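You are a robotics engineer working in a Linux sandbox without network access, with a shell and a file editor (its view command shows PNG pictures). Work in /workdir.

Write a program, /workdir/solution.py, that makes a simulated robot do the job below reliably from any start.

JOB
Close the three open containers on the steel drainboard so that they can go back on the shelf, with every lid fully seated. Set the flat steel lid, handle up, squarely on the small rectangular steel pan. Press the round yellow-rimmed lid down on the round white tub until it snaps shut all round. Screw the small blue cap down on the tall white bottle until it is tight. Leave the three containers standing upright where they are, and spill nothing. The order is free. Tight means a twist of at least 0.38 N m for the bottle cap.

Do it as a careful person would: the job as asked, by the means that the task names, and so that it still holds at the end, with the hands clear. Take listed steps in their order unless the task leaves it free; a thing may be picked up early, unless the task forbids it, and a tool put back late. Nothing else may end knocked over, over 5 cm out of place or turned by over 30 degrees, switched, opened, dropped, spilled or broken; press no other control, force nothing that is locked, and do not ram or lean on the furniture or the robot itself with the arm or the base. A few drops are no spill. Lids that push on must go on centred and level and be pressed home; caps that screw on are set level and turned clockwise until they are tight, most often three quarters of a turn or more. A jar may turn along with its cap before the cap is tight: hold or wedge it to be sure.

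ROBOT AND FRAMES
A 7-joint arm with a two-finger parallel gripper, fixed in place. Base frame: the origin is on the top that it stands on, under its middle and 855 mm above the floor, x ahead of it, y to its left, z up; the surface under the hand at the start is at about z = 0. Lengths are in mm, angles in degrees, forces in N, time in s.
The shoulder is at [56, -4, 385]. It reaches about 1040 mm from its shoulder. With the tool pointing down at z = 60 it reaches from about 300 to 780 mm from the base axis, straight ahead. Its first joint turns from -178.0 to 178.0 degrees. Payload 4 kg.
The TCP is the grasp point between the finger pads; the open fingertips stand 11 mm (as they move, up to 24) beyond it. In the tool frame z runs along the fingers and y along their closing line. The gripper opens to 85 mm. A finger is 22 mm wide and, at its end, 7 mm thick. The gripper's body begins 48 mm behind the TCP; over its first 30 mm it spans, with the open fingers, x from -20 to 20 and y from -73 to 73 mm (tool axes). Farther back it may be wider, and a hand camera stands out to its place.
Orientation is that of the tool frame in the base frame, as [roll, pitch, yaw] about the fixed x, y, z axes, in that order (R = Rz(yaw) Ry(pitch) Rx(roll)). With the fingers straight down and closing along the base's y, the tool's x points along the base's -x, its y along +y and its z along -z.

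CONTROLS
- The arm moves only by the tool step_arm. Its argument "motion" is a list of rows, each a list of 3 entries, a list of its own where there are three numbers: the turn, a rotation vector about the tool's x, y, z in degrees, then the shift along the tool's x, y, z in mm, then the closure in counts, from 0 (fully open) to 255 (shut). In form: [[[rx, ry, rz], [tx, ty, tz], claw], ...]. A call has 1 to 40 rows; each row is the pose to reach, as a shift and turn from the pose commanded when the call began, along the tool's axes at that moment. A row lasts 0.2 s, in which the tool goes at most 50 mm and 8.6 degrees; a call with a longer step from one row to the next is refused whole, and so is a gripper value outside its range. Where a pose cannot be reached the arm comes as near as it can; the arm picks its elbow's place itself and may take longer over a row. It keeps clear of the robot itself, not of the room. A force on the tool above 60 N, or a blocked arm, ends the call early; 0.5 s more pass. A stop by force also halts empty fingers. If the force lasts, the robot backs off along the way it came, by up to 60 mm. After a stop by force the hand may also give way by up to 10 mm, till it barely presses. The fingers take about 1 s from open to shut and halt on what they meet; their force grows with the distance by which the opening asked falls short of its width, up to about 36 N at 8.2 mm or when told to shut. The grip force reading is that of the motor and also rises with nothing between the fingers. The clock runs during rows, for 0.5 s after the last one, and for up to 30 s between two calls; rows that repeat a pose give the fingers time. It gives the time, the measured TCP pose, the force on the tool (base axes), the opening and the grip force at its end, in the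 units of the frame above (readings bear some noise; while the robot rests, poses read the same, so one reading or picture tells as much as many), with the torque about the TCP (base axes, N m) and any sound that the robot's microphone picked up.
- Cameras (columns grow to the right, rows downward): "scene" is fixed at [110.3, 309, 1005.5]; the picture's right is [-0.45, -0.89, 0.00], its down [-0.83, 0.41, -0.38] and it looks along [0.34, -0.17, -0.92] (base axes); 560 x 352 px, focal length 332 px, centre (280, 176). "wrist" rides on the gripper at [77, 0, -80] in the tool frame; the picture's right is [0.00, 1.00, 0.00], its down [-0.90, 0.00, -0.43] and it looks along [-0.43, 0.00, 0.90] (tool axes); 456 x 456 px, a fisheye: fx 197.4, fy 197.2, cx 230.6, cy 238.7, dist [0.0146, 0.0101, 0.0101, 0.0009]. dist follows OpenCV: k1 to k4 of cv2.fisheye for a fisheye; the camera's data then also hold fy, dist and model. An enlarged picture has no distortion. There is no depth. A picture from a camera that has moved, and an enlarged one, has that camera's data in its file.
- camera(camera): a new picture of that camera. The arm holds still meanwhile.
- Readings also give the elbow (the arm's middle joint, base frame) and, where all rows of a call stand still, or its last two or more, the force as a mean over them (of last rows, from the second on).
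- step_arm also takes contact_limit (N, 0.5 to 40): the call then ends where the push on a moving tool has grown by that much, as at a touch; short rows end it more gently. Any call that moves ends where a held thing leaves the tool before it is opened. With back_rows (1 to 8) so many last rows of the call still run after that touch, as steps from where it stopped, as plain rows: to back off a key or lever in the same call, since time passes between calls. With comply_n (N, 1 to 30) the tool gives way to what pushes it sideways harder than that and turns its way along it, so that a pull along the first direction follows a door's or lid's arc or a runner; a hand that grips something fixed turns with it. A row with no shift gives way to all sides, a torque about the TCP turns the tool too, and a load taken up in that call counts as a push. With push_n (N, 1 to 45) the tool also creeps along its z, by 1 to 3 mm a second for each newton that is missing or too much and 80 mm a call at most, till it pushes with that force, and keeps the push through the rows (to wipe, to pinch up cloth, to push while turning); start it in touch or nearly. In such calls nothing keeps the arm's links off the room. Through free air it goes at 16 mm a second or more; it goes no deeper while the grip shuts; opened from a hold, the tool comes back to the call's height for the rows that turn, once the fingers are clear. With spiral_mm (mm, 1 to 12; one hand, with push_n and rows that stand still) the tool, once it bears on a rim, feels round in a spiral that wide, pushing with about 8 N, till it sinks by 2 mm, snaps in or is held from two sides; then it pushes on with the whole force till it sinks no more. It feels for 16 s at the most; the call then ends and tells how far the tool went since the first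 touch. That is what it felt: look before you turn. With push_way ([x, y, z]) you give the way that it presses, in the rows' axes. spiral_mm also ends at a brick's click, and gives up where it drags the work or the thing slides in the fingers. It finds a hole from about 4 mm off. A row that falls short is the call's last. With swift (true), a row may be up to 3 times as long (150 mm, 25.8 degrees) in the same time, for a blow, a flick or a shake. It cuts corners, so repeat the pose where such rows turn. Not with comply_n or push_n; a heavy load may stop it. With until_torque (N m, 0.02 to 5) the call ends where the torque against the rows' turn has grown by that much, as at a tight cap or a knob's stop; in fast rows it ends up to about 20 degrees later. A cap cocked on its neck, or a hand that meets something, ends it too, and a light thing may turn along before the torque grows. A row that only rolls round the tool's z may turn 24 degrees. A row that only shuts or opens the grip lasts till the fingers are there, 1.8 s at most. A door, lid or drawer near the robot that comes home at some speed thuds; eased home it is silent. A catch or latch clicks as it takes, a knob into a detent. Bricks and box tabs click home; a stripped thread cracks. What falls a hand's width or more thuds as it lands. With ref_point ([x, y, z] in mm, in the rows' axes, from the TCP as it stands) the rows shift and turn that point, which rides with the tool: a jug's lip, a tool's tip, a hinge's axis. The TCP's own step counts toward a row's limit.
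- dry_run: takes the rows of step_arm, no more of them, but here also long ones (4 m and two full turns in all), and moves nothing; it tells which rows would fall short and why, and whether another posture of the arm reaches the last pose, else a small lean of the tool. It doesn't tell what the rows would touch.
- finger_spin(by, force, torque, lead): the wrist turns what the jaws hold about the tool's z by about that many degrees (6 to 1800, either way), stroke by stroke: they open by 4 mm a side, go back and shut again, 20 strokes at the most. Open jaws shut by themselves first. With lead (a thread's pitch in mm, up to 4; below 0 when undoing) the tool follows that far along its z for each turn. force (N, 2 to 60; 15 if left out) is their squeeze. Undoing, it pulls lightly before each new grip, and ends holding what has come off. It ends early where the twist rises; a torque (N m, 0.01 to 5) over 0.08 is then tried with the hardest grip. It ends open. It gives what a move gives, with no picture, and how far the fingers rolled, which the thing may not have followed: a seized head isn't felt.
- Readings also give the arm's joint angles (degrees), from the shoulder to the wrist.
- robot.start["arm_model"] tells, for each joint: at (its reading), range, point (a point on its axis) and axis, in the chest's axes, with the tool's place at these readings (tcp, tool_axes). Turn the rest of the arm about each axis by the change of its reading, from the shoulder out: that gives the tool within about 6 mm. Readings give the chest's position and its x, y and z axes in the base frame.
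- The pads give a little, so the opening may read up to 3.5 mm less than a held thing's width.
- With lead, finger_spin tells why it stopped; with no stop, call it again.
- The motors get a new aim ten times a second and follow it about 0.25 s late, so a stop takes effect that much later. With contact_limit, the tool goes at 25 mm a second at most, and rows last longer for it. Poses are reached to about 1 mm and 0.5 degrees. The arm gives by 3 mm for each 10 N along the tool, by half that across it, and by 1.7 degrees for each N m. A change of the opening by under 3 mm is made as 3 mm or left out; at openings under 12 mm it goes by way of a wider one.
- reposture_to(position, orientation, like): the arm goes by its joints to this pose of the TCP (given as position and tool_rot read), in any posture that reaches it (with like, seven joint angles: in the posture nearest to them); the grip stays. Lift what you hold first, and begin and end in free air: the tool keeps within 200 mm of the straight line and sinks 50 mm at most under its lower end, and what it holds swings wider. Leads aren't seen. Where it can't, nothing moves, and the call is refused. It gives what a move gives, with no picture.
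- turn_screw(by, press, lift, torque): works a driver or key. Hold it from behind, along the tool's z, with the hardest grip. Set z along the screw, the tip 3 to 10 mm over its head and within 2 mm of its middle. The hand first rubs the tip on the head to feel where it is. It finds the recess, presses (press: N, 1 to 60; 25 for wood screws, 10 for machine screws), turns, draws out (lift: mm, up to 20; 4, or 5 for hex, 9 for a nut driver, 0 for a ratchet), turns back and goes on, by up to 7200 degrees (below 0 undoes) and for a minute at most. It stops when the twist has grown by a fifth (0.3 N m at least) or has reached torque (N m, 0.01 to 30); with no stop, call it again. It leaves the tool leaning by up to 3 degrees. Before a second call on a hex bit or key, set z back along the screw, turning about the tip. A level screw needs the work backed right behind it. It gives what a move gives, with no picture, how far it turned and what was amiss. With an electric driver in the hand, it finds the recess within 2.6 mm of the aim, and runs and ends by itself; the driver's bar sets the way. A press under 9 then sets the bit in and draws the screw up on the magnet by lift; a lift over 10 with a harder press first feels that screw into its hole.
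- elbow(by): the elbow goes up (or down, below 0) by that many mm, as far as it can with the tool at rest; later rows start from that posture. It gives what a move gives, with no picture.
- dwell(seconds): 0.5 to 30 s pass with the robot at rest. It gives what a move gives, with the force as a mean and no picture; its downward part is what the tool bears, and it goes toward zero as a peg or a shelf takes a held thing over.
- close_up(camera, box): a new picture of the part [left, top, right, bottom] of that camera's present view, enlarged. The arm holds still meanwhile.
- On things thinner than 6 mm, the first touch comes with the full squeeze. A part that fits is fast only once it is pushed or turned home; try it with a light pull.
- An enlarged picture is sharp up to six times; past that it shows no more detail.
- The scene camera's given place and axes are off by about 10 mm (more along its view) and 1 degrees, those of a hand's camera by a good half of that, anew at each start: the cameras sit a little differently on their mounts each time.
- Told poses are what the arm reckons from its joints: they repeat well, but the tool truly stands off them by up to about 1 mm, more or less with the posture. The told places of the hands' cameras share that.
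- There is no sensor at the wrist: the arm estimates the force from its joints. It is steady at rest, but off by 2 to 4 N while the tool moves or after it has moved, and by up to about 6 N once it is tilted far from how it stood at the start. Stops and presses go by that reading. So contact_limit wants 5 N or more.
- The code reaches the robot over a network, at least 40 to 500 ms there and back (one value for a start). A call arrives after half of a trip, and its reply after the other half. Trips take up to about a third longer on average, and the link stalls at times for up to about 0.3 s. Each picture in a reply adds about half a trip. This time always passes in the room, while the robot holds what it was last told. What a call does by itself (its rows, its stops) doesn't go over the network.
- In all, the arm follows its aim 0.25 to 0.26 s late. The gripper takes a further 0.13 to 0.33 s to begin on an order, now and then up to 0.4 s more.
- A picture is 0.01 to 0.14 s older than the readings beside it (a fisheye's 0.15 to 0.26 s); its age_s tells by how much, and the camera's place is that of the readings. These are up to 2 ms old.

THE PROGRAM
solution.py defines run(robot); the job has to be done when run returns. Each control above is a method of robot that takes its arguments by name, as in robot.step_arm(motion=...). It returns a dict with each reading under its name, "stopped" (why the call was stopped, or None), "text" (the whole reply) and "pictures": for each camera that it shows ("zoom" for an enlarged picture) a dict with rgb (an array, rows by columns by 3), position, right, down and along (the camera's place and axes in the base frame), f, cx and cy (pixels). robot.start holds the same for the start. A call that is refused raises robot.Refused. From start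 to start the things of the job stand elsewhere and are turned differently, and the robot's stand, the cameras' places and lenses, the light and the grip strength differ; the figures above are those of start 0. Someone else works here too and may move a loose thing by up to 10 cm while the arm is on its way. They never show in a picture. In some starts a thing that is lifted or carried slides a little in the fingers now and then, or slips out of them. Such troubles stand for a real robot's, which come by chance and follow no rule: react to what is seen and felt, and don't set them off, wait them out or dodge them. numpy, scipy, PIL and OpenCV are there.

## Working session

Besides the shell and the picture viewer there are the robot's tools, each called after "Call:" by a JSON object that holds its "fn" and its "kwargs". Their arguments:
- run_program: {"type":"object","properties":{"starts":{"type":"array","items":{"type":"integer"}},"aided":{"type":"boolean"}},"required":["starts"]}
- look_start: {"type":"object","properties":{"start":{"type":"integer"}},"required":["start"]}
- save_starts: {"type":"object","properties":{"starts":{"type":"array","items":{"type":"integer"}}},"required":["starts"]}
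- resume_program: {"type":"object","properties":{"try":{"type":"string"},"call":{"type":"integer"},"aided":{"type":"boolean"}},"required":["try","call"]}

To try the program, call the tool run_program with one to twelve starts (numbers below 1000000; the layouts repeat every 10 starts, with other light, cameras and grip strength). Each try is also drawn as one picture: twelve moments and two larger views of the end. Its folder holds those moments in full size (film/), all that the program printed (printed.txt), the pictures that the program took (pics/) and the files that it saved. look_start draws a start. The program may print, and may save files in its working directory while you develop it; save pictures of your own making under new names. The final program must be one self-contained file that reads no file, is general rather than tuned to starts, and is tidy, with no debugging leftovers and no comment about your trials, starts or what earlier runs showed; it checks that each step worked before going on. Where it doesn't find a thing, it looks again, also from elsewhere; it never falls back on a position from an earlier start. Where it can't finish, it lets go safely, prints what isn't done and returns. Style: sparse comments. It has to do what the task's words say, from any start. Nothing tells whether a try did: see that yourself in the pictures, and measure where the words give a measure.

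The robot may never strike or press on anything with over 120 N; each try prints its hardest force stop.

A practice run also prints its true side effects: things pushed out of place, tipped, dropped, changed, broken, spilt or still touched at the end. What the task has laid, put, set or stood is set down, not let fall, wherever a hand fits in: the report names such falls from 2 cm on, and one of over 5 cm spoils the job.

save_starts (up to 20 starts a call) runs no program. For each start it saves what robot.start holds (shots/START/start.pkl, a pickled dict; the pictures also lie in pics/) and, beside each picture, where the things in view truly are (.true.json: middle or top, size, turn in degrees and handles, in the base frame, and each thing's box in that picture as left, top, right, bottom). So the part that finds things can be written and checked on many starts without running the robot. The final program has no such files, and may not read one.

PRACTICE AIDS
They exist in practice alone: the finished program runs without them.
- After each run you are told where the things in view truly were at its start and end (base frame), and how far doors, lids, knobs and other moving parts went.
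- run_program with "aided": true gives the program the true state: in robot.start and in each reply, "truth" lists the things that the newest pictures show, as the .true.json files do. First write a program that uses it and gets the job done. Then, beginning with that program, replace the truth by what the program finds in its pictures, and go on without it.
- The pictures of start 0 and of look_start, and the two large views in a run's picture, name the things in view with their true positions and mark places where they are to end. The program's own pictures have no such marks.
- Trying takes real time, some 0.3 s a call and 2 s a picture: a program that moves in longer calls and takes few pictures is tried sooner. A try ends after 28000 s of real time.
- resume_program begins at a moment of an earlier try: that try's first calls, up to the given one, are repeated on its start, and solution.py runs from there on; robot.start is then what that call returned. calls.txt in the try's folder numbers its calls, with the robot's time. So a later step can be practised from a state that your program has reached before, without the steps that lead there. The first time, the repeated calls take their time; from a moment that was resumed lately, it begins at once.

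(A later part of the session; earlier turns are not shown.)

```bash
cd /workdir && cat src/20_kin.py src/30_view.py src/40_space.py; cat dev/wrap.py; cat dev/g.sh; ls; ls runs 2>/dev/null | tail -5
```

```text
class Kinematics:
    """The arm's geometry, for many postures at once."""

    def __init__(self, start):
        model = start["arm_model"]
        chest, origin = np.array(start["chest axes"]).T, np.array(start["chest position"])
        self.rest, self.limits = np.array(model["at"]), np.array(model["range"])
        self.points = np.array(model["point"]) @ chest.T + origin
        axes = np.array(model["axis"]) @ chest.T
        self.axes = axes / np.linalg.norm(axes, axis=1, keepdims=True)
        self.tcp = chest @ model["tcp"] + origin
        self.tool = Rotation.from_matrix(chest @ np.array(model["tool_axes"]).T).as_matrix()

    def forward(self, joints):
        rot, shift = np.tile(np.eye(3), (len(joints), 1, 1)), np.zeros((len(joints), 3))
        points, axes = [], []
        for point, axis, angle in zip(self.points, self.axes, np.radians(joints - self.rest).T):
            points.append(rot @ point + shift)
            axes.append(rot @ axis)
            cross, angle = np.cross(np.eye(3), axis), angle[:, None, None]
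            rot = rot @ (np.eye(3) + np.sin(angle) * cross + (1 - np.cos(angle)) * (cross @ cross))
            shift = points[-1] - rot @ point
        return rot @ self.tcp + shift, rot @ self.tool, np.stack(points, 1), np.stack(axes, 1)

    def inverse(self, joints, position, rotation, rounds):
        """Least joint change to the poses; also tells which were reached."""
        for _ in range(rounds):
            tcp, tool, points, axes = self.forward(joints)
            twist = Rotation.from_matrix(rotation @ tool.transpose(0, 2, 1)).as_rotvec()
            error = np.hstack([(position - tcp) / 300, twist])
            jac = np.concatenate([np.cross(axes, tcp[:, None] - points) / 300, axes], 2)
            step = jac @ np.linalg.solve(jac.transpose(0, 2, 1) @ jac + 1e-3 * np.eye(6), error[..., None])
            step = np.degrees(step[..., 0])
            step *= 25 / np.maximum(25, np.abs(step).max(1, keepdims=True))
            joints = np.clip(joints + step, *self.limits.T)
        return joints, np.linalg.norm(error, axis=1) < 0.01

    def leeway(self, joints):
        return np.minimum(joints - self.limits[:, 0], self.limits[:, 1] - joints).min(1)

    def wrist_lever(self, joints):
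        """The longest lever (m) that an upright force at the TCP has on one of the weak wrist joints."""
        tcp, _, points, axes = self.forward(joints)
        return np.abs(np.cross(axes, tcp[:, None] - points)[:, 4:, 2]).max(1) / 1000

    def balls(self, joints, hand):
        """Centres and radii of balls that cover the arm; the hand's come last."""
        tcp, tool, points, _ = self.forward(joints)
        shoulder, elbow, wrist = points[:, 1], points[:, 3], points[:, 5]
        links = [shoulder + (elbow - shoulder) * k for k in np.linspace(0, 1, 7)]
        links += [elbow + (wrist - elbow) * k for k in np.linspace(1 / 6, 1, 6)]
        centres = np.concatenate([np.stack(links, 1), tcp[:, None] + hand[:, :3] @ tool.transpose(0, 2, 1)], 1)
        return centres, np.r_[[58] * 7, [50] * 6, hand[:, 3]], tool


def hand_balls(width):
    """Rows of x, y, z and radius in the tool frame: wrist, cameras, then fingers."""
    balls = [(0, 0, -250, 48), (0, 0, -190, 48), (0, 0, -135, 44), (0, 0, -90, 42),
             (55, 25, -175, 30), (55, -25, -175, 30), (55, 0, -120, 28), (77, 0, -92, 28)]
    tip = 24.5 - 13.5 * (width / 85) ** 2.5
    for y, z, radius in ((42 + width / 8, -62, 22), (20 + 0.42 * width, tip - 50, 18), (4 + width / 2, tip - 14, 13)):
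        balls += [(0, y, z, radius), (0, -y, z, radius)]
    return np.array(balls, float)


def brightness(rgb):
    return np.log(rgb.mean(-1) + 12)


def yellowness(rgb):
    return (np.minimum(rgb[..., 0], rgb[..., 1]) - rgb[..., 2]) / (rgb.mean(-1) + 30) * 2


def blueness(rgb):
    return (rgb[..., 2] - rgb[..., 0]) / (rgb.mean(-1) + 60) * 2


class View:
    """A picture with its camera."""

    def __init__(self, picture):
        self.picture = picture
        self.rgb = picture["rgb"].astype(np.float32)
        self.fisheye = picture.get("model") == "fisheye"
        self.focal = np.array([picture["f"], picture.get("fy", picture["f"])])
        self.centre = np.array([picture["cx"], picture["cy"]]) - 0.5
        self.visible = np.ones(self.rgb.shape[:2], np.float32)
        self.mount(np.zeros(6))

    def mount(self, error):
        """Corrects the camera's told place by a shift (mm) and a turn (degrees) in its own axes."""
        told = np.array([self.picture[key] for key in ("right", "down", "along")], float).T
        self.place = self.picture["position"] + told @ error[:3]
        self.axes = told @ Rotation.from_rotvec(error[3:], degrees=True).as_matrix()
        return self

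    def bend(self, angle):
        return angle * np.polyval([*self.picture["dist"][::-1], 1], angle ** 2)

    def project(self, points):
        local = (points - self.place) @ self.axes
        off = np.hypot(local[..., 0], local[..., 1]) + 1e-9
        if self.fisheye:
            scale = self.bend(np.arctan2(off, local[..., 2])) / off
        else:
            scale = 1 / np.maximum(local[..., 2], 1e-3)
        return self.centre + self.focal * local[..., :2] * scale[..., None]

    def rays(self, pixels):
        flat = (pixels - self.centre) / self.focal
        off = np.hypot(flat[..., 0], flat[..., 1])[..., None] + 1e-9
        table = np.linspace(0, 1.6, 400)
        angle = np.interp(off, self.bend(table), table) if self.fisheye else np.arctan(off)
        return np.concatenate([flat / off * np.sin(angle), np.cos(angle)], -1) @ self.axes.T

    def cast(self, pixels, z):
        rays = self.rays(pixels)
        return self.place + rays * ((z - self.place[2]) / rays[..., 2])[..., None]

    def hide(self, centres, radii):
        """Masks what these balls cover, and the fisheye's dark border."""
        rows, columns = self.visible.shape
        rays = self.rays(np.dstack(np.meshgrid(np.arange(columns), np.arange(rows))))
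        if self.fisheye:
            self.visible[rays @ self.axes[:, 2] < 0.47] = 0
        for offset, radius in zip(centres - self.place, radii):
            if offset @ offset > (radius + 15) ** 2:
                self.visible[rays @ offset > np.sqrt(offset @ offset - radius ** 2)] = 0
        return self

    def sample(self, points):
        """Colours at a grid of points, and which of them can be seen."""
        pixels = np.clip(self.project(points), -9, 9999).astype(np.float32)
        return (cv2.remap(self.rgb, pixels, None, cv2.INTER_LINEAR, borderMode=cv2.BORDER_REPLICATE),
                cv2.remap(self.visible, pixels, None, cv2.INTER_NEAREST))


@dataclass
class Outline:
    """A level edge of a thing. Points and normals are complex numbers in the thing's own frame.

    The tone rises along the normals; an outline that is not signed may show either way round.
    """

    points: np.ndarray
    normals: np.ndarray
    z: float
    tone: object = brightness
    signed: bool = True
    weight: float = 1.0


def circle(radius, z, rises=-1, **more):
    around = np.exp(2j * np.pi * np.arange(120) / 120)
    return Outline(radius * around, rises * around, z, **more)


def lines(ends, z, **more):
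    """Straight edges whose tone rises to their left."""
    points = [np.linspace(a, b, int(abs(b - a) / 3) + 2) for a, b in ends]
    normals = [np.full(len(row), 1j * (b - a) / abs(b - a)) for row, (a, b) in zip(points, ends)]
    return Outline(np.concatenate(points), np.concatenate(normals), z, **more)


def oblong(half, z, corner=0.0, rises=-1, **more):
    x, y = half
    ends = [(complex(x, corner - y), complex(x, y - corner)), (complex(x - corner, y), complex(corner - x, y))]
    return lines([(sign * a, sign * b)[::-rises] for a, b in ends for sign in (1, -1)], z, **more)


def edge_field(views, grid, outline):
    """Edge directions in the outline's plane, as complex numbers averaged over the views."""
    points = np.dstack([grid.real, grid.imag, np.full(grid.shape, outline.z)])
    total, seen = 0, 0.5
    for view in views:
        rgb, visible = view.sample(points)
        down, across = np.gradient(cv2.GaussianBlur(outline.tone(rgb), (0, 0), 1.0))
        slope, visible = across + 1j * down, cv2.erode(visible, np.ones((5, 5)))
        size = np.abs(slope) + 1e-9
        total = total + visible * (slope / size) ** (1 if outline.signed else 2) * size / (size + 0.04)
        seen = seen + visible
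    return total / seen


def match(views, outlines, middle, reach, step, angles=(0.0,), bonus=None):
    """The best (x, y, angle) of the outlines within reach of the middle, and its score."""
    pad = int(max(np.abs(outline.points).max() for outline in outlines) / step) + 2
    ticks = np.arange(-int(reach / step) - pad, int(reach / step) + pad + 1) * step
    grid = complex(*middle[:2]) + ticks[None] + 1j * ticks[:, None]
    fields = [edge_field(views, grid, outline) for outline in outlines]
    places = grid[pad:-pad, pad:-pad]
    extra = 0 if bonus is None else bonus(places)
    best = (-np.inf, None)
    for angle in angles:
        spin, score = np.exp(1j * np.radians(angle)), 0
        for outline, field in zip(outlines, fields):
            kernel = np.zeros((2 * pad + 1, 2 * pad + 1), complex)
            cells = pad + pad * 1j - outline.points * spin / step
            normals = np.conj(outline.normals * spin) ** (1 if outline.signed else 2)
            np.add.at(kernel, (np.rint(cells.imag).astype(int), np.rint(cells.real).astype(int)), normals)
            score = score + fftconvolve(field, kernel, "valid").real * outline.weight / len(cells)
        score = score / sum(outline.weight for outline in outlines) + extra
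        if score.max() > best[0]:
            place = places.flat[score.argmax()]
            best = (score.max(), np.array([place.real, place.imag, angle]))
    return best[1], best[0]


def gauge(view, outlines, middle, reach):
    """Shifts the camera along its view till the outlines show at their true size."""
    errors = [np.array([0, 0, depth, 0, 0, 0]) for depth in range(-30, 31, 5)]
    view.mount(max(errors, key=lambda error: match([view.mount(error)], outlines, middle, reach, 2)[1]))


def trace(view, outline, pose, reach):
    """Pixels of the clearest edge within reach of the outline's points, where there is one."""
    spin = np.exp(1j * np.radians(pose[2]))
    points, normals = complex(*pose[:2]) + outline.points * spin, outline.normals * spin
    offsets = np.arange(-reach - 2, reach + 2, 0.2)
    grid = points[:, None] + normals[:, None] * offsets
    rgb, visible = view.sample(np.dstack([grid.real, grid.imag, np.full(grid.shape, outline.z)]))
    slope = gaussian_filter1d(outline.tone(rgb), 3, axis=1, order=1)[:, 10:-10] * 5
    slope = slope if outline.signed else np.abs(slope)
    edge = points + normals * offsets[10 + slope.argmax(1)]
    edge = edge[visible.all(1) & (slope.max(1) > max(0.03, 0.25 * np.percentile(slope.max(1), 75)))]
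    return view.project(np.column_stack([edge.real, edge.imag, np.full(len(edge), outline.z)]))


def cells_across(length, places):
    return int(length / abs(places[0, 1] - places[0, 0])) | 1


def pale_body(views, profile, places):
    """How well a white body with these (radius, height) pairs, top first, shows at each place."""
    def tones(view, spots, z):
        rgb, visible = view.sample(np.dstack([spots.real, spots.imag, np.full(spots.shape, z)]))
        label, glare = blueness(rgb) > 0.4, rgb.min(-1) > 245
        return np.select([label, glare], [190, 120], rgb.min(-1)) + 12, visible

    flanks, seen, core = 0, 0.3 * len(profile), 0
    offs = [places - complex(*view.place[:2]) for view in views]
    for radius, z in profile:
        for view, off in zip(views, offs):
            across = 1j * np.exp(1j * np.angle(off))
            offsets = (5 - radius, radius - 5, -radius - 6, radius + 6)
            tone, visible = map(np.array, zip(*(tones(view, places + across * offset, z) for offset in offsets)))
            flanks = flanks + visible.min(0) * np.tanh(np.log(tone[:2].min(0) / tone[2:]) / 0.3).mean(0)
            seen = seen + visible.min(0)
    for radius, z in profile[:3]:
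        tone, visible = map(np.array, zip(*(tones(view, places, z) for view in views)))
        visible = visible * [np.abs(off) > 0.7 * (view.place[2] - z) for view, off in zip(views, offs)]   # not from above
        darkest = np.where(visible > 0, tone, 255).min(0) * np.minimum(visible.sum(0) / min(3, len(views)), 1)
        size = cells_across(1.4 * radius, places)
        core = core + cv2.blur(np.float32(darkest), (size, size)) / 255 / 3
    return flanks / seen + core


def tinted(views, places, z, tone, least):
    """The share of the views in which each place has that colour."""
    points = np.dstack([places.real, places.imag, np.full(places.shape, z)])
    rgb, visible = map(np.array, zip(*(view.sample(points) for view in views)))
    return (visible * (tone(rgb) > least)).sum(0) / (visible.sum(0) + 0.5)


def offsets_from(outline, pose, points):
    """How far the points lie off the outline, along its normals."""
    local = (points[:, 0] + 1j * points[:, 1] - complex(*pose[:2])) * np.exp(-1j * np.radians(pose[2]))
    nearest = np.abs(local[:, None] - outline.points).argmin(1)
    return ((local - outline.points[nearest]) * np.conj(outline.normals[nearest])).real


def fit(view, outlines, pose, reach=2.5):
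    """Refines a pose; also gives the share of the outlines that was found in place."""
    edges = [view.cast(trace(view, outline, pose, reach), outline.z) for outline in outlines]

    def misses(guess):
        return np.concatenate([offsets_from(*pair) for pair in zip(outlines, [guess] * len(edges), edges)]
                              + [(guess - pose) * 0.03])

    result = least_squares(misses, pose, loss="cauchy", f_scale=0.7)
    return result.x, (np.abs(result.fun[:-3]) < 1.2).sum() / sum(len(outline.points) for outline in outlines)


def silhouette(view, tone):
    """A measure of how clearly the picture shows the contour of a convex set of points."""
    down, across = np.gradient(cv2.GaussianBlur(tone(view.rgb), (0, 0), len(view.rgb) / 130))
    size = np.hypot(down, across)
    field = np.dstack([across, down]) / (size + np.percentile(size, 99))[..., None]

    def clarity(points):
        corners = cv2.convexHull(np.float32(view.project(points)))
        sides = np.roll(corners, -1, 0) - corners
        slopes = cv2.remap(field, corners + sides * np.float32([[1], [3], [5], [7]]) / 8, None, cv2.INTER_LINEAR)
        return (slopes.mean(1) * sides[:, 0, ::-1] * (-1, 1)).sum() / np.linalg.norm(sides, axis=2).sum()

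    return clarity


# The fixed surroundings as boxes (low corner, high corner) in the room frame: its origin is the
# basin's back corner at the drainboard, x points to the back wall and y away from the basin.
SINK_LENGTH, SINK_WIDTH, SINK_DIVIDER = 698.0, 425.0, 30.0
BOARD_MIDDLE, BOARD_REACH = (-290, 360, 0), 480
FAR = 3000
FURNITURE = np.array([
    [(-FAR, 0, -FAR), (FAR, FAR, 0)],                                # drainboard
    [(-FAR, -FAR, -FAR), (FAR, -SINK_WIDTH, 0)],                     # divider and beyond
    [(-FAR, -FAR, -FAR), (-SINK_LENGTH, FAR, 30)],                   # front rim
    [(-FAR, -FAR, -FAR), (FAR, FAR, -200)],                          # floor of the basin
    [(-30, -FAR, -FAR), (FAR, FAR, 12)],                             # back ledge with the hose
    [(42, -FAR, -FAR), (FAR, FAR, 175)],                             # back upstand
    [(70, -FAR, -FAR), (FAR, FAR, 215)],
    [(99, -FAR, -FAR), (FAR, FAR, FAR)],                             # wall
    [(-FAR, 726, -FAR), (FAR, FAR, 215)],                            # side upstand
    [(-208, -FAR, 720), (FAR, FAR, FAR)],                            # shelf
    [(-150, 600, 650), (FAR, 700, FAR)],                             # its bracket
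    [(-30, 600, 580), (FAR, 700, FAR)],
    [(-165, -400, -FAR), (FAR, -100, 260)],                          # taps and spout
], float)
STAND = np.array([(-110, -190, -FAR), (120, 200, 100)], float)
STAND_POSTS = [(-55, 155, 45, FAR), (60, 0, 55, 330)]
WANTED_GAP, MAY_STRAY, TALLEST = 45.0, 100.0, 245.0


def box_gaps(points, boxes):
    outside = np.maximum(boxes[:, 0] - points[..., None, :], points[..., None, :] - boxes[:, 1])
    return np.linalg.norm(np.maximum(outside, 0), axis=-1) + np.minimum(outside.max(-1), 0)


def post_gaps(points, posts):
    """Distances to upright cylinders given as rows of x, y, radius and top."""
    posts = np.array(posts, float)
    aside = np.linalg.norm(points[..., None, :2] - posts[:, :2], axis=-1) - posts[:, 2]
    above = points[..., None, 2] - posts[:, 3]
    return np.hypot(np.maximum(aside, 0), np.maximum(above, 0)) + np.minimum(np.maximum(aside, above), 0)


class Space:
    """Where the room and the loose things are; poses are (x, y, angle)."""

    def __init__(self, things):
        self.room, self.things, self.charted = None, list(things), False

    def to_room(self, points):
        return (points - at(self.room, 0)) @ turn("z", self.room[2])

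    def to_base(self, points):
        return np.asarray(points) @ turn("z", self.room[2]).T + at(self.room, 0)

    def uppermost(self, thing):
        return next((other for other in self.things if other.on is thing), thing)

    def posts(self, skip=()):
        if not self.charted:
            return [(*self.to_base(BOARD_MIDDLE)[:2], BOARD_REACH, TALLEST)]
        return [(*thing.pose[:2], radius, top + thing.foot) for thing in self.things
                if thing not in skip for radius, top in thing.bulk]

    def gaps(self, centres, radii, skip):
        """Clearances of the arm's balls from everything, one row for each posture."""
        size, outer = radii[:, None], centres[:, 7:]
        parts = [box_gaps(self.to_room(centres), FURNITURE) - size,
                 post_gaps(centres, self.posts(skip) + STAND_POSTS[:1]) - size,
                 post_gaps(outer, STAND_POSTS[1:]) - size[7:],
                 box_gaps(outer, STAND[None]) - size[7:],
                 np.linalg.norm(centres[:, 13:, None] - centres[:, None, :6], axis=-1) - size[13:] - radii[:6]]
        return np.hstack([part.reshape(len(centres), -1) for part in parts])

    def trespass(self, centres, radii, skip):
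        """How deep the arm is in the room that a thing would take if it had been moved."""
        widened = np.add(self.posts(skip), (0, 0, MAY_STRAY, 10))
        return np.maximum(radii[:, None] - post_gaps(centres, widened), 0).max(1).sum(1)

    def vacant(self, places, thing):
        """Whether the thing could be at these places (complex numbers)."""
        x, y, _ = np.moveaxis(self.to_room(np.dstack([places.real, places.imag, 0 * places.real])), -1, 0)
        free = (-SINK_LENGTH < x) & (x < 20) & (0 < y) & (y < 700)
        for other in self.things:
            if other.pose is not None and other not in (thing, thing.on):
                free &= np.abs(places - complex(*other.pose[:2])) > 0.75 * (other.radius + thing.radius)
        return free



# ---- dev wrapper (aided): logs estimates against the truth
import pickle, traceback, time
NAMES = {'blue cap': 'bottle cap', 'yellow lid': 'lid', 'bottle': 'pot detergent bottle', 'tub': 'soda crystals tub', 'pan': 'sixth size steel pan', 'steel lid': 'steel pan lid'}
np.set_printoptions(precision=1, suppress=True, linewidth=200)
_S = dict(truth={}, log=[], calls=0, time=0, last=[0, 0])
class _Proxy:
    def __init__(s, robot): s.robot = robot; s.start = robot.start; s.Refused = robot.Refused; s.note(robot.start)
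    def note(s, r):
        _S['time'] = r.get('time', _S['time'])
        for t in r.get('truth', []) if r.get('pictures') else []:
            old = _S['truth'].get(t['name'])
            if old and t['name'] in (NAMES['bottle'], NAMES['tub'], NAMES['pan']) and apart(old['centre'], t['centre']) > 3: print('  !! moved', t['name'], old['centre'], t['centre'])
            _S['truth'][t['name']] = t
    def __getattr__(s, name):
        def call(**k):
            try: r = getattr(s.robot, name)(**k)
            except s.Refused as e: print(f"  [{_S['calls']}] refused {name}", str(e)[:150], k.get('like')); raise
            _S['calls'] += 1; s.note(r)
            heard = [l for l in r['text'].split('\n') if l.startswith('heard')]
            if heard or (r.get('stopped') and k.get('contact_limit', 9) > 6): print(f"  [{_S['calls']}] {name}", heard, str(r.get('stopped'))[:110], r.get('position'), r.get('width'))
            return r
        return call
_match, _fit, _sight, _cu = match, fit, Scout.sight, Eyes.close_up
def match(*a, **k):
    r = _match(*a, **k); _S['last'][0] = r[1]; return r
def fit(*a, **k):
    r = _fit(*a, **k); _S['last'][1] = r[1]; _S['pose'] = r[0]; return r
def _close_up(self, point, radius):
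    v = _cu(self, point, radius); _S['view'] = v; return v
Eyes.close_up = _close_up
_look = Eyes.look
def _look2(self, *a):
    v = _look(self, *a); _S['view'] = v; return v
Eyes.look = _look2
def _sight2(self, thing, reach, *a, **k):
    guess = thing.pose
    p = _sight(self, thing, reach, *a, **k); t = _S['truth'].get(NAMES[thing.name]); e = None
    if t:
        e = _S['pose'] - [*t['centre'][:2], t['yaw']]; e[2] = wrap(e[2], 180) * thing.square
    print(f"  [{_S['calls']}] t{_S['time']:.0f} sight {thing.name} r{reach} {'ok' if p is not None else 'FAIL'} sc {_S['last'][0]:.2f} sh {_S['last'][1]:.2f} err {e} z {t and t['centre'][2]} tilt {t and t.get('tilt')} cam {self.arm.position[2]:.0f}")
    v = _S['view']; _S['log'].append(dict(name=thing.name, reach=reach, foot=thing.foot, guess=guess, pic=v.picture, error=self.eyes.error, truth=dict(_S['truth']), position=self.arm.position, rotation=self.arm.rotation, call=_S['calls']))
    return p
Scout.sight = _sight2
def _announce(cls, name):
    f = getattr(cls, name)
    def g(self, *a, **k):
        print(f"[{_S['calls']}] t{_S['time']:.0f} {name}"); return f(self, *a, **k)
    setattr(cls, name, g)
for _n in ('slide_lid_over_edge', 'pinch_lid', 'lay_lid', 'press_lid', 'take_plate', 'set_plate', 'take_cap', 'set_cap', 'run_cap_down', 'tighten_cap'): _announce(Worker, _n)
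for _n in ('survey', 'calibrate', 'take_stock'): _announce(Scout, _n)
_ih = Eyes.in_hand
def _ih2(self, thing, base, axis, play):
    arm = self.arm; b = a = None
    try:
        b, a = _ih(self, thing, base, axis, play); return b, a
    finally:
        t = _S['truth'].get(NAMES[thing.name]); v = _S['view']
        _S['log'].append(dict(name=thing.name, reach='hand', base=base, axis=axis, pic=v.picture, place=v.place, axes=v.axes, error=self.error, truth=dict(_S['truth']), position=arm.position, rotation=arm.rotation, call=_S['calls'], width=arm.width))
        if b is not None:
            c = arm.position + arm.rotation @ (b + a * thing.top / 2)
            print(f"  [{_S['calls']}] in hand {thing.name}: shift {b - base} tilt {np.degrees(np.arccos((arm.rotation @ a)[2])):.0f} true {t['tilt']} err {(c - t['centre']) @ arm.rotation} w {arm.width}")
Eyes.in_hand = _ih2
def _after(name):
    f = getattr(Worker, name)
    def g(self, *a, **k):
        r = f(self, *a, **k); self.eyes.look(); c, b = (_S['truth'][NAMES[n]] for n in ('blue cap', 'bottle'))
        _S.setdefault('r0', c['yaw'] - b['yaw'])
        print(f"  == {name}: turned {(_S['r0'] - c['yaw'] + b['yaw']) % 360:.0f} cap {c['centre']} tilt {c['tilt']} bottle {b['centre'][:2]} yaw {b['yaw']}"); return r
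    setattr(Worker, name, g)
for _n in ('set_cap', 'run_cap_down', 'tighten_cap'): _after(_n)
_lay = Worker.lay_lid
def _lay2(self):
    t0 = _S['truth'][NAMES['tub']]['centre']; _lay(self); self.eyes.look(); l, t = (_S['truth'][NAMES[n]] for n in ('yellow lid', 'tub'))
    F = turn('z', bearing(self.arm.rotation[:, 2])); print('  == laid', (np.array(l['centre']) - at(t['centre'], 0)) @ F, 'tilt', l['tilt'], 'tub moved', (np.array(t['centre']) - t0) @ F)
Worker.lay_lid = _lay2
_se = Scout.search
def _se2(self, things):
    _se(self, things)
    _S['log'].append(dict(name='search', reach='search', things=[t.name for t in things], room=self.space.room.copy(), truth=dict(_S['truth']), error=self.eyes.error, views=[(v.picture, v.visible.astype(bool)) for v in self.views]))
    print('  search', {t.name: (round(apart(t.pose, _S['truth'][NAMES[t.name]]['centre'])), t.on and t.on.name) for t in things if NAMES[t.name] in _S['truth']}, self.space.room)
Scout.search = _se2
_ro = Eyes.roll_in_hand
def _ro2(self, *a):
    r = _ro(self, *a); print('  roll', r, 'true', _S['truth'][NAMES['steel lid']]['tilt']); return r
Eyes.roll_in_hand = _ro2
_bs = Scout.bottle_strayed
def _bs2(self, path):
    r = _bs(self, path)
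    if r: print('  bottle strayed?')
    return r
Scout.bottle_strayed = _bs2
_ca = Scout.calibrate
def _ca2(self, lid):
    _ca(self, lid); print('  cal', self.eyes.error)
Scout.calibrate = _ca2
_rp = Arm.reposture
def _rp2(self, joints):
    r = _rp(self, joints); off = np.abs(self.joints - joints).max()
    if off > 8: print(f"  [{_S['calls']}] posture off {off:.0f}", joints, self.joints)
    return r
Arm.reposture = _rp2
_mv = Arm.move
def _mv2(self, *a, **k):
    p = self.position; r = _mv(self, *a, **k)
    if k.get('push_n', 0) > 25: print('  press', p, self.position - p, self.force)
    return r
Arm.move = _mv2
_run = run
def run(robot):
    import sys, contextlib
    t = time.process_time()
    with open('trace.txt', 'w') as f, contextlib.redirect_stdout(f):
        try: _run(_Proxy(robot))
        except Exception: traceback.print_exc(file=f)
        print('calls', _S['calls'], 'time', _S['time'], 'cpu', round(time.process_time() - t))
    lines = open('trace.txt').read().splitlines()
    print(' | '.join([l[9:60] for l in lines if l.startswith('Trouble')][:6] + lines[-2:]))
    pickle.dump(_S['log'], open('log.pkl', 'wb'))

#!/bin/bash
# dev/g.sh RUN PATTERN : grep the traces of a run
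for d in $(ls -d runs/$1_start* | sort -t t -k3 -n); do grep -E "$2" $d/trace.txt | cut -c1-${3:-170} | sed "s/^/${d##*start}: /"; done
dev
pics
runs
shots
solution.py
src
start0
052_start2089
052_start2099
052_start29
052_start38
052_start9
```

```bash
cd /workdir && dev/g.sh 049 'flat touch|swung|== tighten|== run_cap' 150
```

```text
25:   == run_cap_down: turned 251 cap [570.0, 42.0, 232.0] tilt 0 bottle [570.0, 42.0] yaw 163.0
25: flat touch True [ 0.3 -0.7  0.3] [0.  1.4 0.3] [ -90.5  -99.8  -98.9  129.9   21.   -13.5 -123.4] [168.6]
25: swung [-1.4  1.3 51.9] [ 2.6  3.  -1.8] 36.7 None
25: swung [-3.3 -1.1 50.5] [ 7.1  5.8 -1.9] 38.3 None
25: swung [-3.7  0.9 46.5] [11.6  8.6 -1.5] 34.7 None
25:   == tighten_cap: turned 271 cap [572.0, 43.0, 232.0] tilt 0 bottle [572.0, 43.0] yaw 152.0
34:   == run_cap_down: turned 250 cap [551.0, 43.0, 232.0] tilt 0 bottle [551.0, 43.0] yaw -65.0
34: flat touch True [-0.  -0.   0.3] [-0.1  2.9  2.4] [  84.4   74.5   55.8  119.6 -119.   -31.8   21.1] [286.2]
34: swung [ 2.3  0.5 48.1] [ 2.6  2.8 -1.6] 35.5 None
34: swung [-2.6 -3.2 50.3] [ 6.4  5.1 -1.7] 34.8 None
34: swung [-0.4 -0.3  3.8] [ 6.9  5.5 -1. ] 35.9 None
34: swung [-2.9 -5.3 47.2] [10.2  3.1 -2.7] 34.8 None
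34:   == tighten_cap: turned 268 cap [547.0, 46.0, 232.0] tilt 0 bottle [547.0, 46.0] yaw -77.0
1007:   == run_cap_down: turned 251 cap [542.0, 39.0, 232.0] tilt 0 bottle [542.0, 39.0] yaw 45.0
1007: flat touch True [ 0.6  0.  -0.1] [ 0.7 -1.  -0.3] [  90.8   84.1   67.8  121.2   35.7   19.8 -135.8] [221.]
1007: swung [-1.2  1.1 47.3] [ 3.6  2.8 -2.4] 36.5 None
1007: swung [-4.6 -1.  51.3] [ 7.7  4.3 -2.7] 34.1 None
1007: swung [-5.9  0.8 47. ] [12.   7.3 -2.5] 34.3 None
1007:   == tighten_cap: turned 265 cap [541.0, 42.0, 232.0] tilt 0 bottle [541.0, 42.0] yaw 37.0
1010:   == run_cap_down: turned 245 cap [594.0, 82.0, 232.0] tilt 0 bottle [594.0, 82.0] yaw 175.0
1010: flat touch True [ 0.2 -0.   0.7] [ 1.1 -1.7 -2.3] [ 87.9  98.5  76.9 138.7  -5.2 -37.5 -97.1] [185.3]
1010: swung [-0.5 -2.8  6.2] [ 0.9  3.8 -0.7] 34.7 stopped in row 2: the force on the tool passed its limit at 60 N (the readings are from after the stop); 
1010: swung [ 2.4 -2.4 52.8] [ 4.   5.8 -2.2] 34.7 None
1010: swung [ 3.7 -6.5 50.9] [ 8.1  6.2 -2. ] 34.7 None
1010: swung [ 4.1 -9.3 46.3] [12.1  6.8 -1.5] 34.7 None
1010:   == tighten_cap: turned 262 cap [593.0, 82.0, 232.0] tilt 0 bottle [593.0, 82.0] yaw 173.0
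1013:   == run_cap_down: turned 248 cap [559.0, -63.0, 232.0] tilt 0 bottle [559.0, -63.0] yaw 173.0
1013: flat touch True [-0.3 -0.4  0.2] [ 4.4  0.3 -2.3] [  82.2   98.2   79.1  130.9   35.8   -6.6 -138.6] [230.5]
1013: swung [-0.4  3.  52.8] [ 2.1  2.3 -1.6] 31.6 None
1013: swung [-1.5  0.4 51.4] [ 7.1  3.4 -1.8] 36.4 None
1013: swung [-5.7 -1.3 50.1] [11.5  4.1 -1.6] 34.1 None
1013:   == tighten_cap: turned 262 cap [558.0, -62.0, 232.0] tilt 0 bottle [558.0, -62.0] yaw 170.0
1014:   == run_cap_down: turned 244 cap [554.0, 41.0, 232.0] tilt 0 bottle [554.0, 41.0] yaw -72.0
1014: flat touch True [-0.2 -0.3  0.5] [ 1.7  0.5 -3.6] [ -93.   -85.3 -109.9  117.    31.6   18.5 -130.3] [197.7]
1014: swung [-1.1  0.  50.8] [ 2.9  3.  -1.7] 35.3 None
1014: swung [-4.3 -0.1 52.1] [ 8.3  6.  -1.6] 36.0 None
1014: swung [-2.5  0.5 46.8] [13.7  7.9 -1.6] 36.0 None
1014:   == tighten_cap: turned 263 cap [556.0, 43.0, 232.0] tilt 0 bottle [556.0, 43.0] yaw -86.0
1015:   == run_cap_down: turned 249 cap [569.0, 41.0, 232.0] tilt 0 bottle [569.0, 41.0] yaw 163.0
1015: flat touch True [-0.3  0.   1.3] [-3.9 -3.   2.3] [ -99.   -78.1 -119.3  115.3   58.6   26.9 -154.5] [276.6]
1015: swung [-2.5  1.8 49. ] [ 2.6  2.8 -0.3] 33.3 None
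1015: swung [-6.3 -2.7 47.6] [ 5.8  4.2 -0.6] 30.7 None
1015: swung [-4.6 -1.4 46.4] [10.1  4.9 -0.6] 32.0 None
1015:   == tighten_cap: turned 262 cap [568.0, 42.0, 232.0] tilt 0 bottle [568.0, 42.0] yaw 155.0
1017:   == run_cap_down: turned 251 cap [543.0, 39.0, 232.0] tilt 0 bottle [543.0, 39.0] yaw 48.0
1017: flat touch True [-0.   0.   0.1] [1.2 0.5 0.4] [ -95.3  -78.7 -119.   118.1 -125.2  -26.6   27.2] [273.]
1017: swung [ 0.8  1.3 52.2] [ 3.   2.9 -2. ] 36.0 None
1017: swung [-2.3 -5.4 52.2] [ 8.3  1.6 -2. ] 43.2 None
1017: swung [-5.2 -5.2 51.3] [12.3  4.2 -2. ] 44.4 None
1017:   == tighten_cap: turned 264 cap [542.0, 42.0, 232.0] tilt 0 bottle [542.0, 42.0] yaw 40.0
1018:   == run_cap_down: turned 251 cap [376.0, -366.0, 232.0] tilt 0 bottle [376.0, -366.0] yaw 26.0
1018: flat touch True [-0.1 -0.4  0.2] [0.9 1.2 0.8] [  32.5   79.    62.1  114.9   36.9   32.1 -136.6] [222.6]
1018: swung [-2.2  0.8 46.5] [ 4.1 -1.8 -1.8] 35.6 None
1018: swung [-2.4 -1.8 48.3] [ 6.  -5.4 -1.8] 43.9 None
1018: swung [-2.7  5.2 45.5] [12.2 -7.4 -1.7] 35.6 None
1018:   == tighten_cap: turned 265 cap [379.0, -365.0, 232.0] tilt 0 bottle [379.0, -365.0] yaw 13.0
1022:   == run_cap_down: turned 249 cap [582.0, 67.0, 232.0] tilt 0 bottle [582.0, 67.0] yaw -96.0
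1022: flat touch True [0.6 0.3 0.2] [-1.9  1.1 -1.3] [ -90.   -96.8 -100.1  125.    20.8   -6.9 -121.4] [160.4]
1022: swung [-0.8 -0.4 51.2] [ 3.   3.9 -1.4] 36.3 None
1022: swung [ 1.8 -2.4 47.3] [ 7.1  4.7 -1.5] 35.1 None
1022: swung [-5.  -3.2 50.2] [10.9  6.2 -1.4] 27.9 None
1022:   == tighten_cap: turned 259 cap [582.0, 67.0, 232.0] tilt 0 bottle [582.0, 67.0] yaw -97.0
1061:   == run_cap_down: turned 244 cap [345.0, 83.0, 232.0] tilt 0 bottle [345.0, 83.0] yaw -168.0
1061: flat touch True [0.2 0.3 0.6] [-2.   1.1  4.2] [  91.6   60.9   28.2  117.5   36.4   69.9 -157.3] [283.4]
1061: swung [-0.7 -1.  46.1] [ 4.5  2.9 -1.8] 36.1 None
1061: swung [ 0.6  3.8 47.8] [ 8.6  6.5 -1.7] 30.0 None
1061: swung [ 3.5  1.9 50.8] [11.8  6.3 -1.9] 39.5 None
1061:   == tighten_cap: turned 260 cap [342.0, 86.0, 232.0] tilt 0 bottle [342.0, 86.0] yaw 177.0
```

```bash
cd /workdir && dev/g.sh 048 'swung|== tighten|== run_cap' 150; ls runs/049_start1022; cat runs/049_start1022/printed.txt | tail -5; tail -30 runs/049_start1022/calls.txt | cut -c1-250
```

```text
25:   == run_cap_down: turned 247 cap [572.0, 40.0, 232.0] tilt 0 bottle [572.0, 40.0] yaw 161.0
25: swung [-3.7  0.3 52. ] [ 4.8  4.2 -1.8] 36.4 None
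25: swung [-4.4 -1.2 50. ] [10.6  7.4 -1.8] 38.0 None
25:   == tighten_cap: turned 265 cap [572.0, 42.0, 232.0] tilt 0 bottle [572.0, 42.0] yaw 154.0
31:   == run_cap_down: turned 245 cap [345.0, 83.0, 232.0] tilt 0 bottle [345.0, 83.0] yaw -168.0
31: swung [ 1.1 -2.  46.6] [-4.3 -3.4 -1.6] 36.0 None
31: swung [-0.4 -3.3 48.2] [-11.5  -6.8  -1.9] 33.5 None
31:   == tighten_cap: turned 263 cap [342.0, 82.0, 232.0] tilt 0 bottle [342.0, 82.0] yaw -175.0
32:   == run_cap_down: turned 248 cap [585.0, 68.0, 232.0] tilt 0 bottle [585.0, 68.0] yaw -98.0
32: swung [-0.1 -1.8 44.8] [ 4.1  3.2 -1. ] 35.5 None
32: swung [-0.4 -7.2 47.1] [ 9.3  2.3 -1.2] 35.5 None
32:   == tighten_cap: turned 262 cap [585.0, 68.0, 232.0] tilt 0 bottle [585.0, 68.0] yaw -100.0
33:   == run_cap_down: turned 249 cap [559.0, -62.0, 232.0] tilt 0 bottle [559.0, -62.0] yaw 176.0
33: swung [ 0.6 -3.7 43.1] [ 4.2 -0.1 -1.9] 44.9 None
33: swung [-6.2  0.8 41.6] [ 9.3  3.3 -1.4] 36.8 None
33: swung [-5.2 -0.7 44. ] [12.1  2.6 -1.8] 45.1 None
33:   == tighten_cap: turned 262 cap [557.0, -57.0, 232.0] tilt 0 bottle [557.0, -57.0] yaw 159.0
34:   == run_cap_down: turned 247 cap [552.0, 43.0, 232.0] tilt 0 bottle [552.0, 43.0] yaw -68.0
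34: swung [-3.8 -0.7 42.3] [ 2.5  2.4 -1.7] 29.2 None
34: swung [-4.4 -5.3 47.3] [ 6.8  1.4 -1.6] 32.9 None
34:   == tighten_cap: turned 260 cap [550.0, 43.0, 232.0] tilt 0 bottle [550.0, 43.0] yaw -72.0
35:   == run_cap_down: turned 250 cap [570.0, 44.0, 232.0] tilt 0 bottle [570.0, 44.0] yaw 161.0
35: swung [ 0.1 -1.4 50.8] [ 3.4  3.  -1.1] 36.0 None
35: swung [-3.5 -0.7 53.6] [ 9.   7.1 -1.1] 34.0 None
35:   == tighten_cap: turned 265 cap [572.0, 47.0, 232.0] tilt 0 bottle [572.0, 47.0] yaw 152.0
37:   == run_cap_down: turned 250 cap [541.0, 37.0, 232.0] tilt 0 bottle [541.0, 37.0] yaw 45.0
37: swung [-2.1 -1.1 48.1] [ 1.5  1.3 -1.5] 28.6 None
37: swung [-3.7 -6.4 52.2] [ 7.8  0.4 -1.7] 34.0 None
37:   == tighten_cap: turned 262 cap [540.0, 38.0, 232.0] tilt 0 bottle [540.0, 38.0] yaw 43.0
39:   == run_cap_down: turned 249 cap [291.0, -392.0, 232.0] tilt 0 bottle [291.0, -392.0] yaw -98.0
39: swung [-1.7  0.9 49.8] [ 4.4 -3.3 -1.8] 36.3 None
39: swung [-2.5  2.1 49.2] [ 8.6 -5.9 -1.7] 34.3 None
39:   == tighten_cap: turned 268 cap [293.0, -390.0, 232.0] tilt 0 bottle [293.0, -390.0] yaw -104.0
1007:   == run_cap_down: turned 251 cap [543.0, 43.0, 232.0] tilt 0 bottle [543.0, 43.0] yaw 45.0
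1007: swung [ 0.   0.2 51.8] [ 4.6  3.8 -2.5] 36.0 None
1007: swung [-1.4  2.2 51.2] [10.   7.9 -2.3] 37.2 None
1007:   == tighten_cap: turned 266 cap [543.0, 47.0, 232.0] tilt 0 bottle [543.0, 47.0] yaw 36.0
1008:   == run_cap_down: turned 246 cap [371.0, -367.0, 232.0] tilt 0 bottle [371.0, -367.0] yaw 20.0
1008: swung [ 0.6  0.  50.3] [ 4.9 -0.2 -1.7] 36.0 None
1008: swung [ 0.2 -2.4 47. ] [ 8.7 -4.1 -1.5] 36.5 None
1008:   == tighten_cap: turned 263 cap [371.0, -367.0, 232.0] tilt 0 bottle [371.0, -367.0] yaw 20.0
1009:   == run_cap_down: turned 251 cap [292.0, -393.0, 232.0] tilt 0 bottle [292.0, -393.0] yaw -98.0
1009: swung [-3.5 -2.3 52.3] [-1.9  5.2 -1.1] 34.7 None
1009: swung [-1.7 -3.2  6. ] [ 1.7 12.9 -0.1] 33.3 stopped in row 2: the force on the tool passed its limit at 60 N (the readings are from after the stop); 
1009: swung [-2.7  0.5 47.4] [ 0.6 20.  -2.1] 33.6 None
1009:   == tighten_cap: turned 263 cap [293.0, -388.0, 232.0] tilt 0 bottle [293.0, -388.0] yaw -108.0
1016:   == run_cap_down: turned 249 cap [546.0, 171.0, 232.0] tilt 0 bottle [546.0, 171.0] yaw 133.0
1016: swung [-1.2 -2.7 51.4] [-7.1 -0.3 -1.8] 27.6 None
1016: swung [ 1.4 -0.3 54.2] [-15.    2.7  -1.9] 32.4 None
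1016:   == tighten_cap: turned 263 cap [546.0, 171.0, 232.0] tilt 0 bottle [546.0, 171.0] yaw 133.0
calls.txt
film
film.png
log.pkl
pics
printed.txt
solution.py
trace.txt
the steel lid is no longer in its place | All three containers are closed. | calls 474 time 768.7 cpu 71
445 721.1 s step_arm
446 721.1 s close_up
447 725.6 s reposture_to
448 727.8 s reposture_to
449 729.9 s reposture_to
450 732.1 s reposture_to
451 734.1 s reposture_to
452 736.0 s reposture_to
453 737.9 s reposture_to
454 739.8 s reposture_to
455 740.8 s step_arm
456 740.8 s close_up
457 743.5 s step_arm
458 744.6 s step_arm
459 748.4 s step_arm
460 749.9 s step_arm
461 751.5 s step_arm
462 752.8 s step_arm
463 754.0 s step_arm
464 755.4 s step_arm
465 756.4 s step_arm
466 757.8 s step_arm
467 759.2 s step_arm
468 760.8 s step_arm
469 762.1 s step_arm
470 763.5 s step_arm
471 765.2 s step_arm
472 766.3 s step_arm
473 768.7 s step_arm
474 768.7 s camera
```

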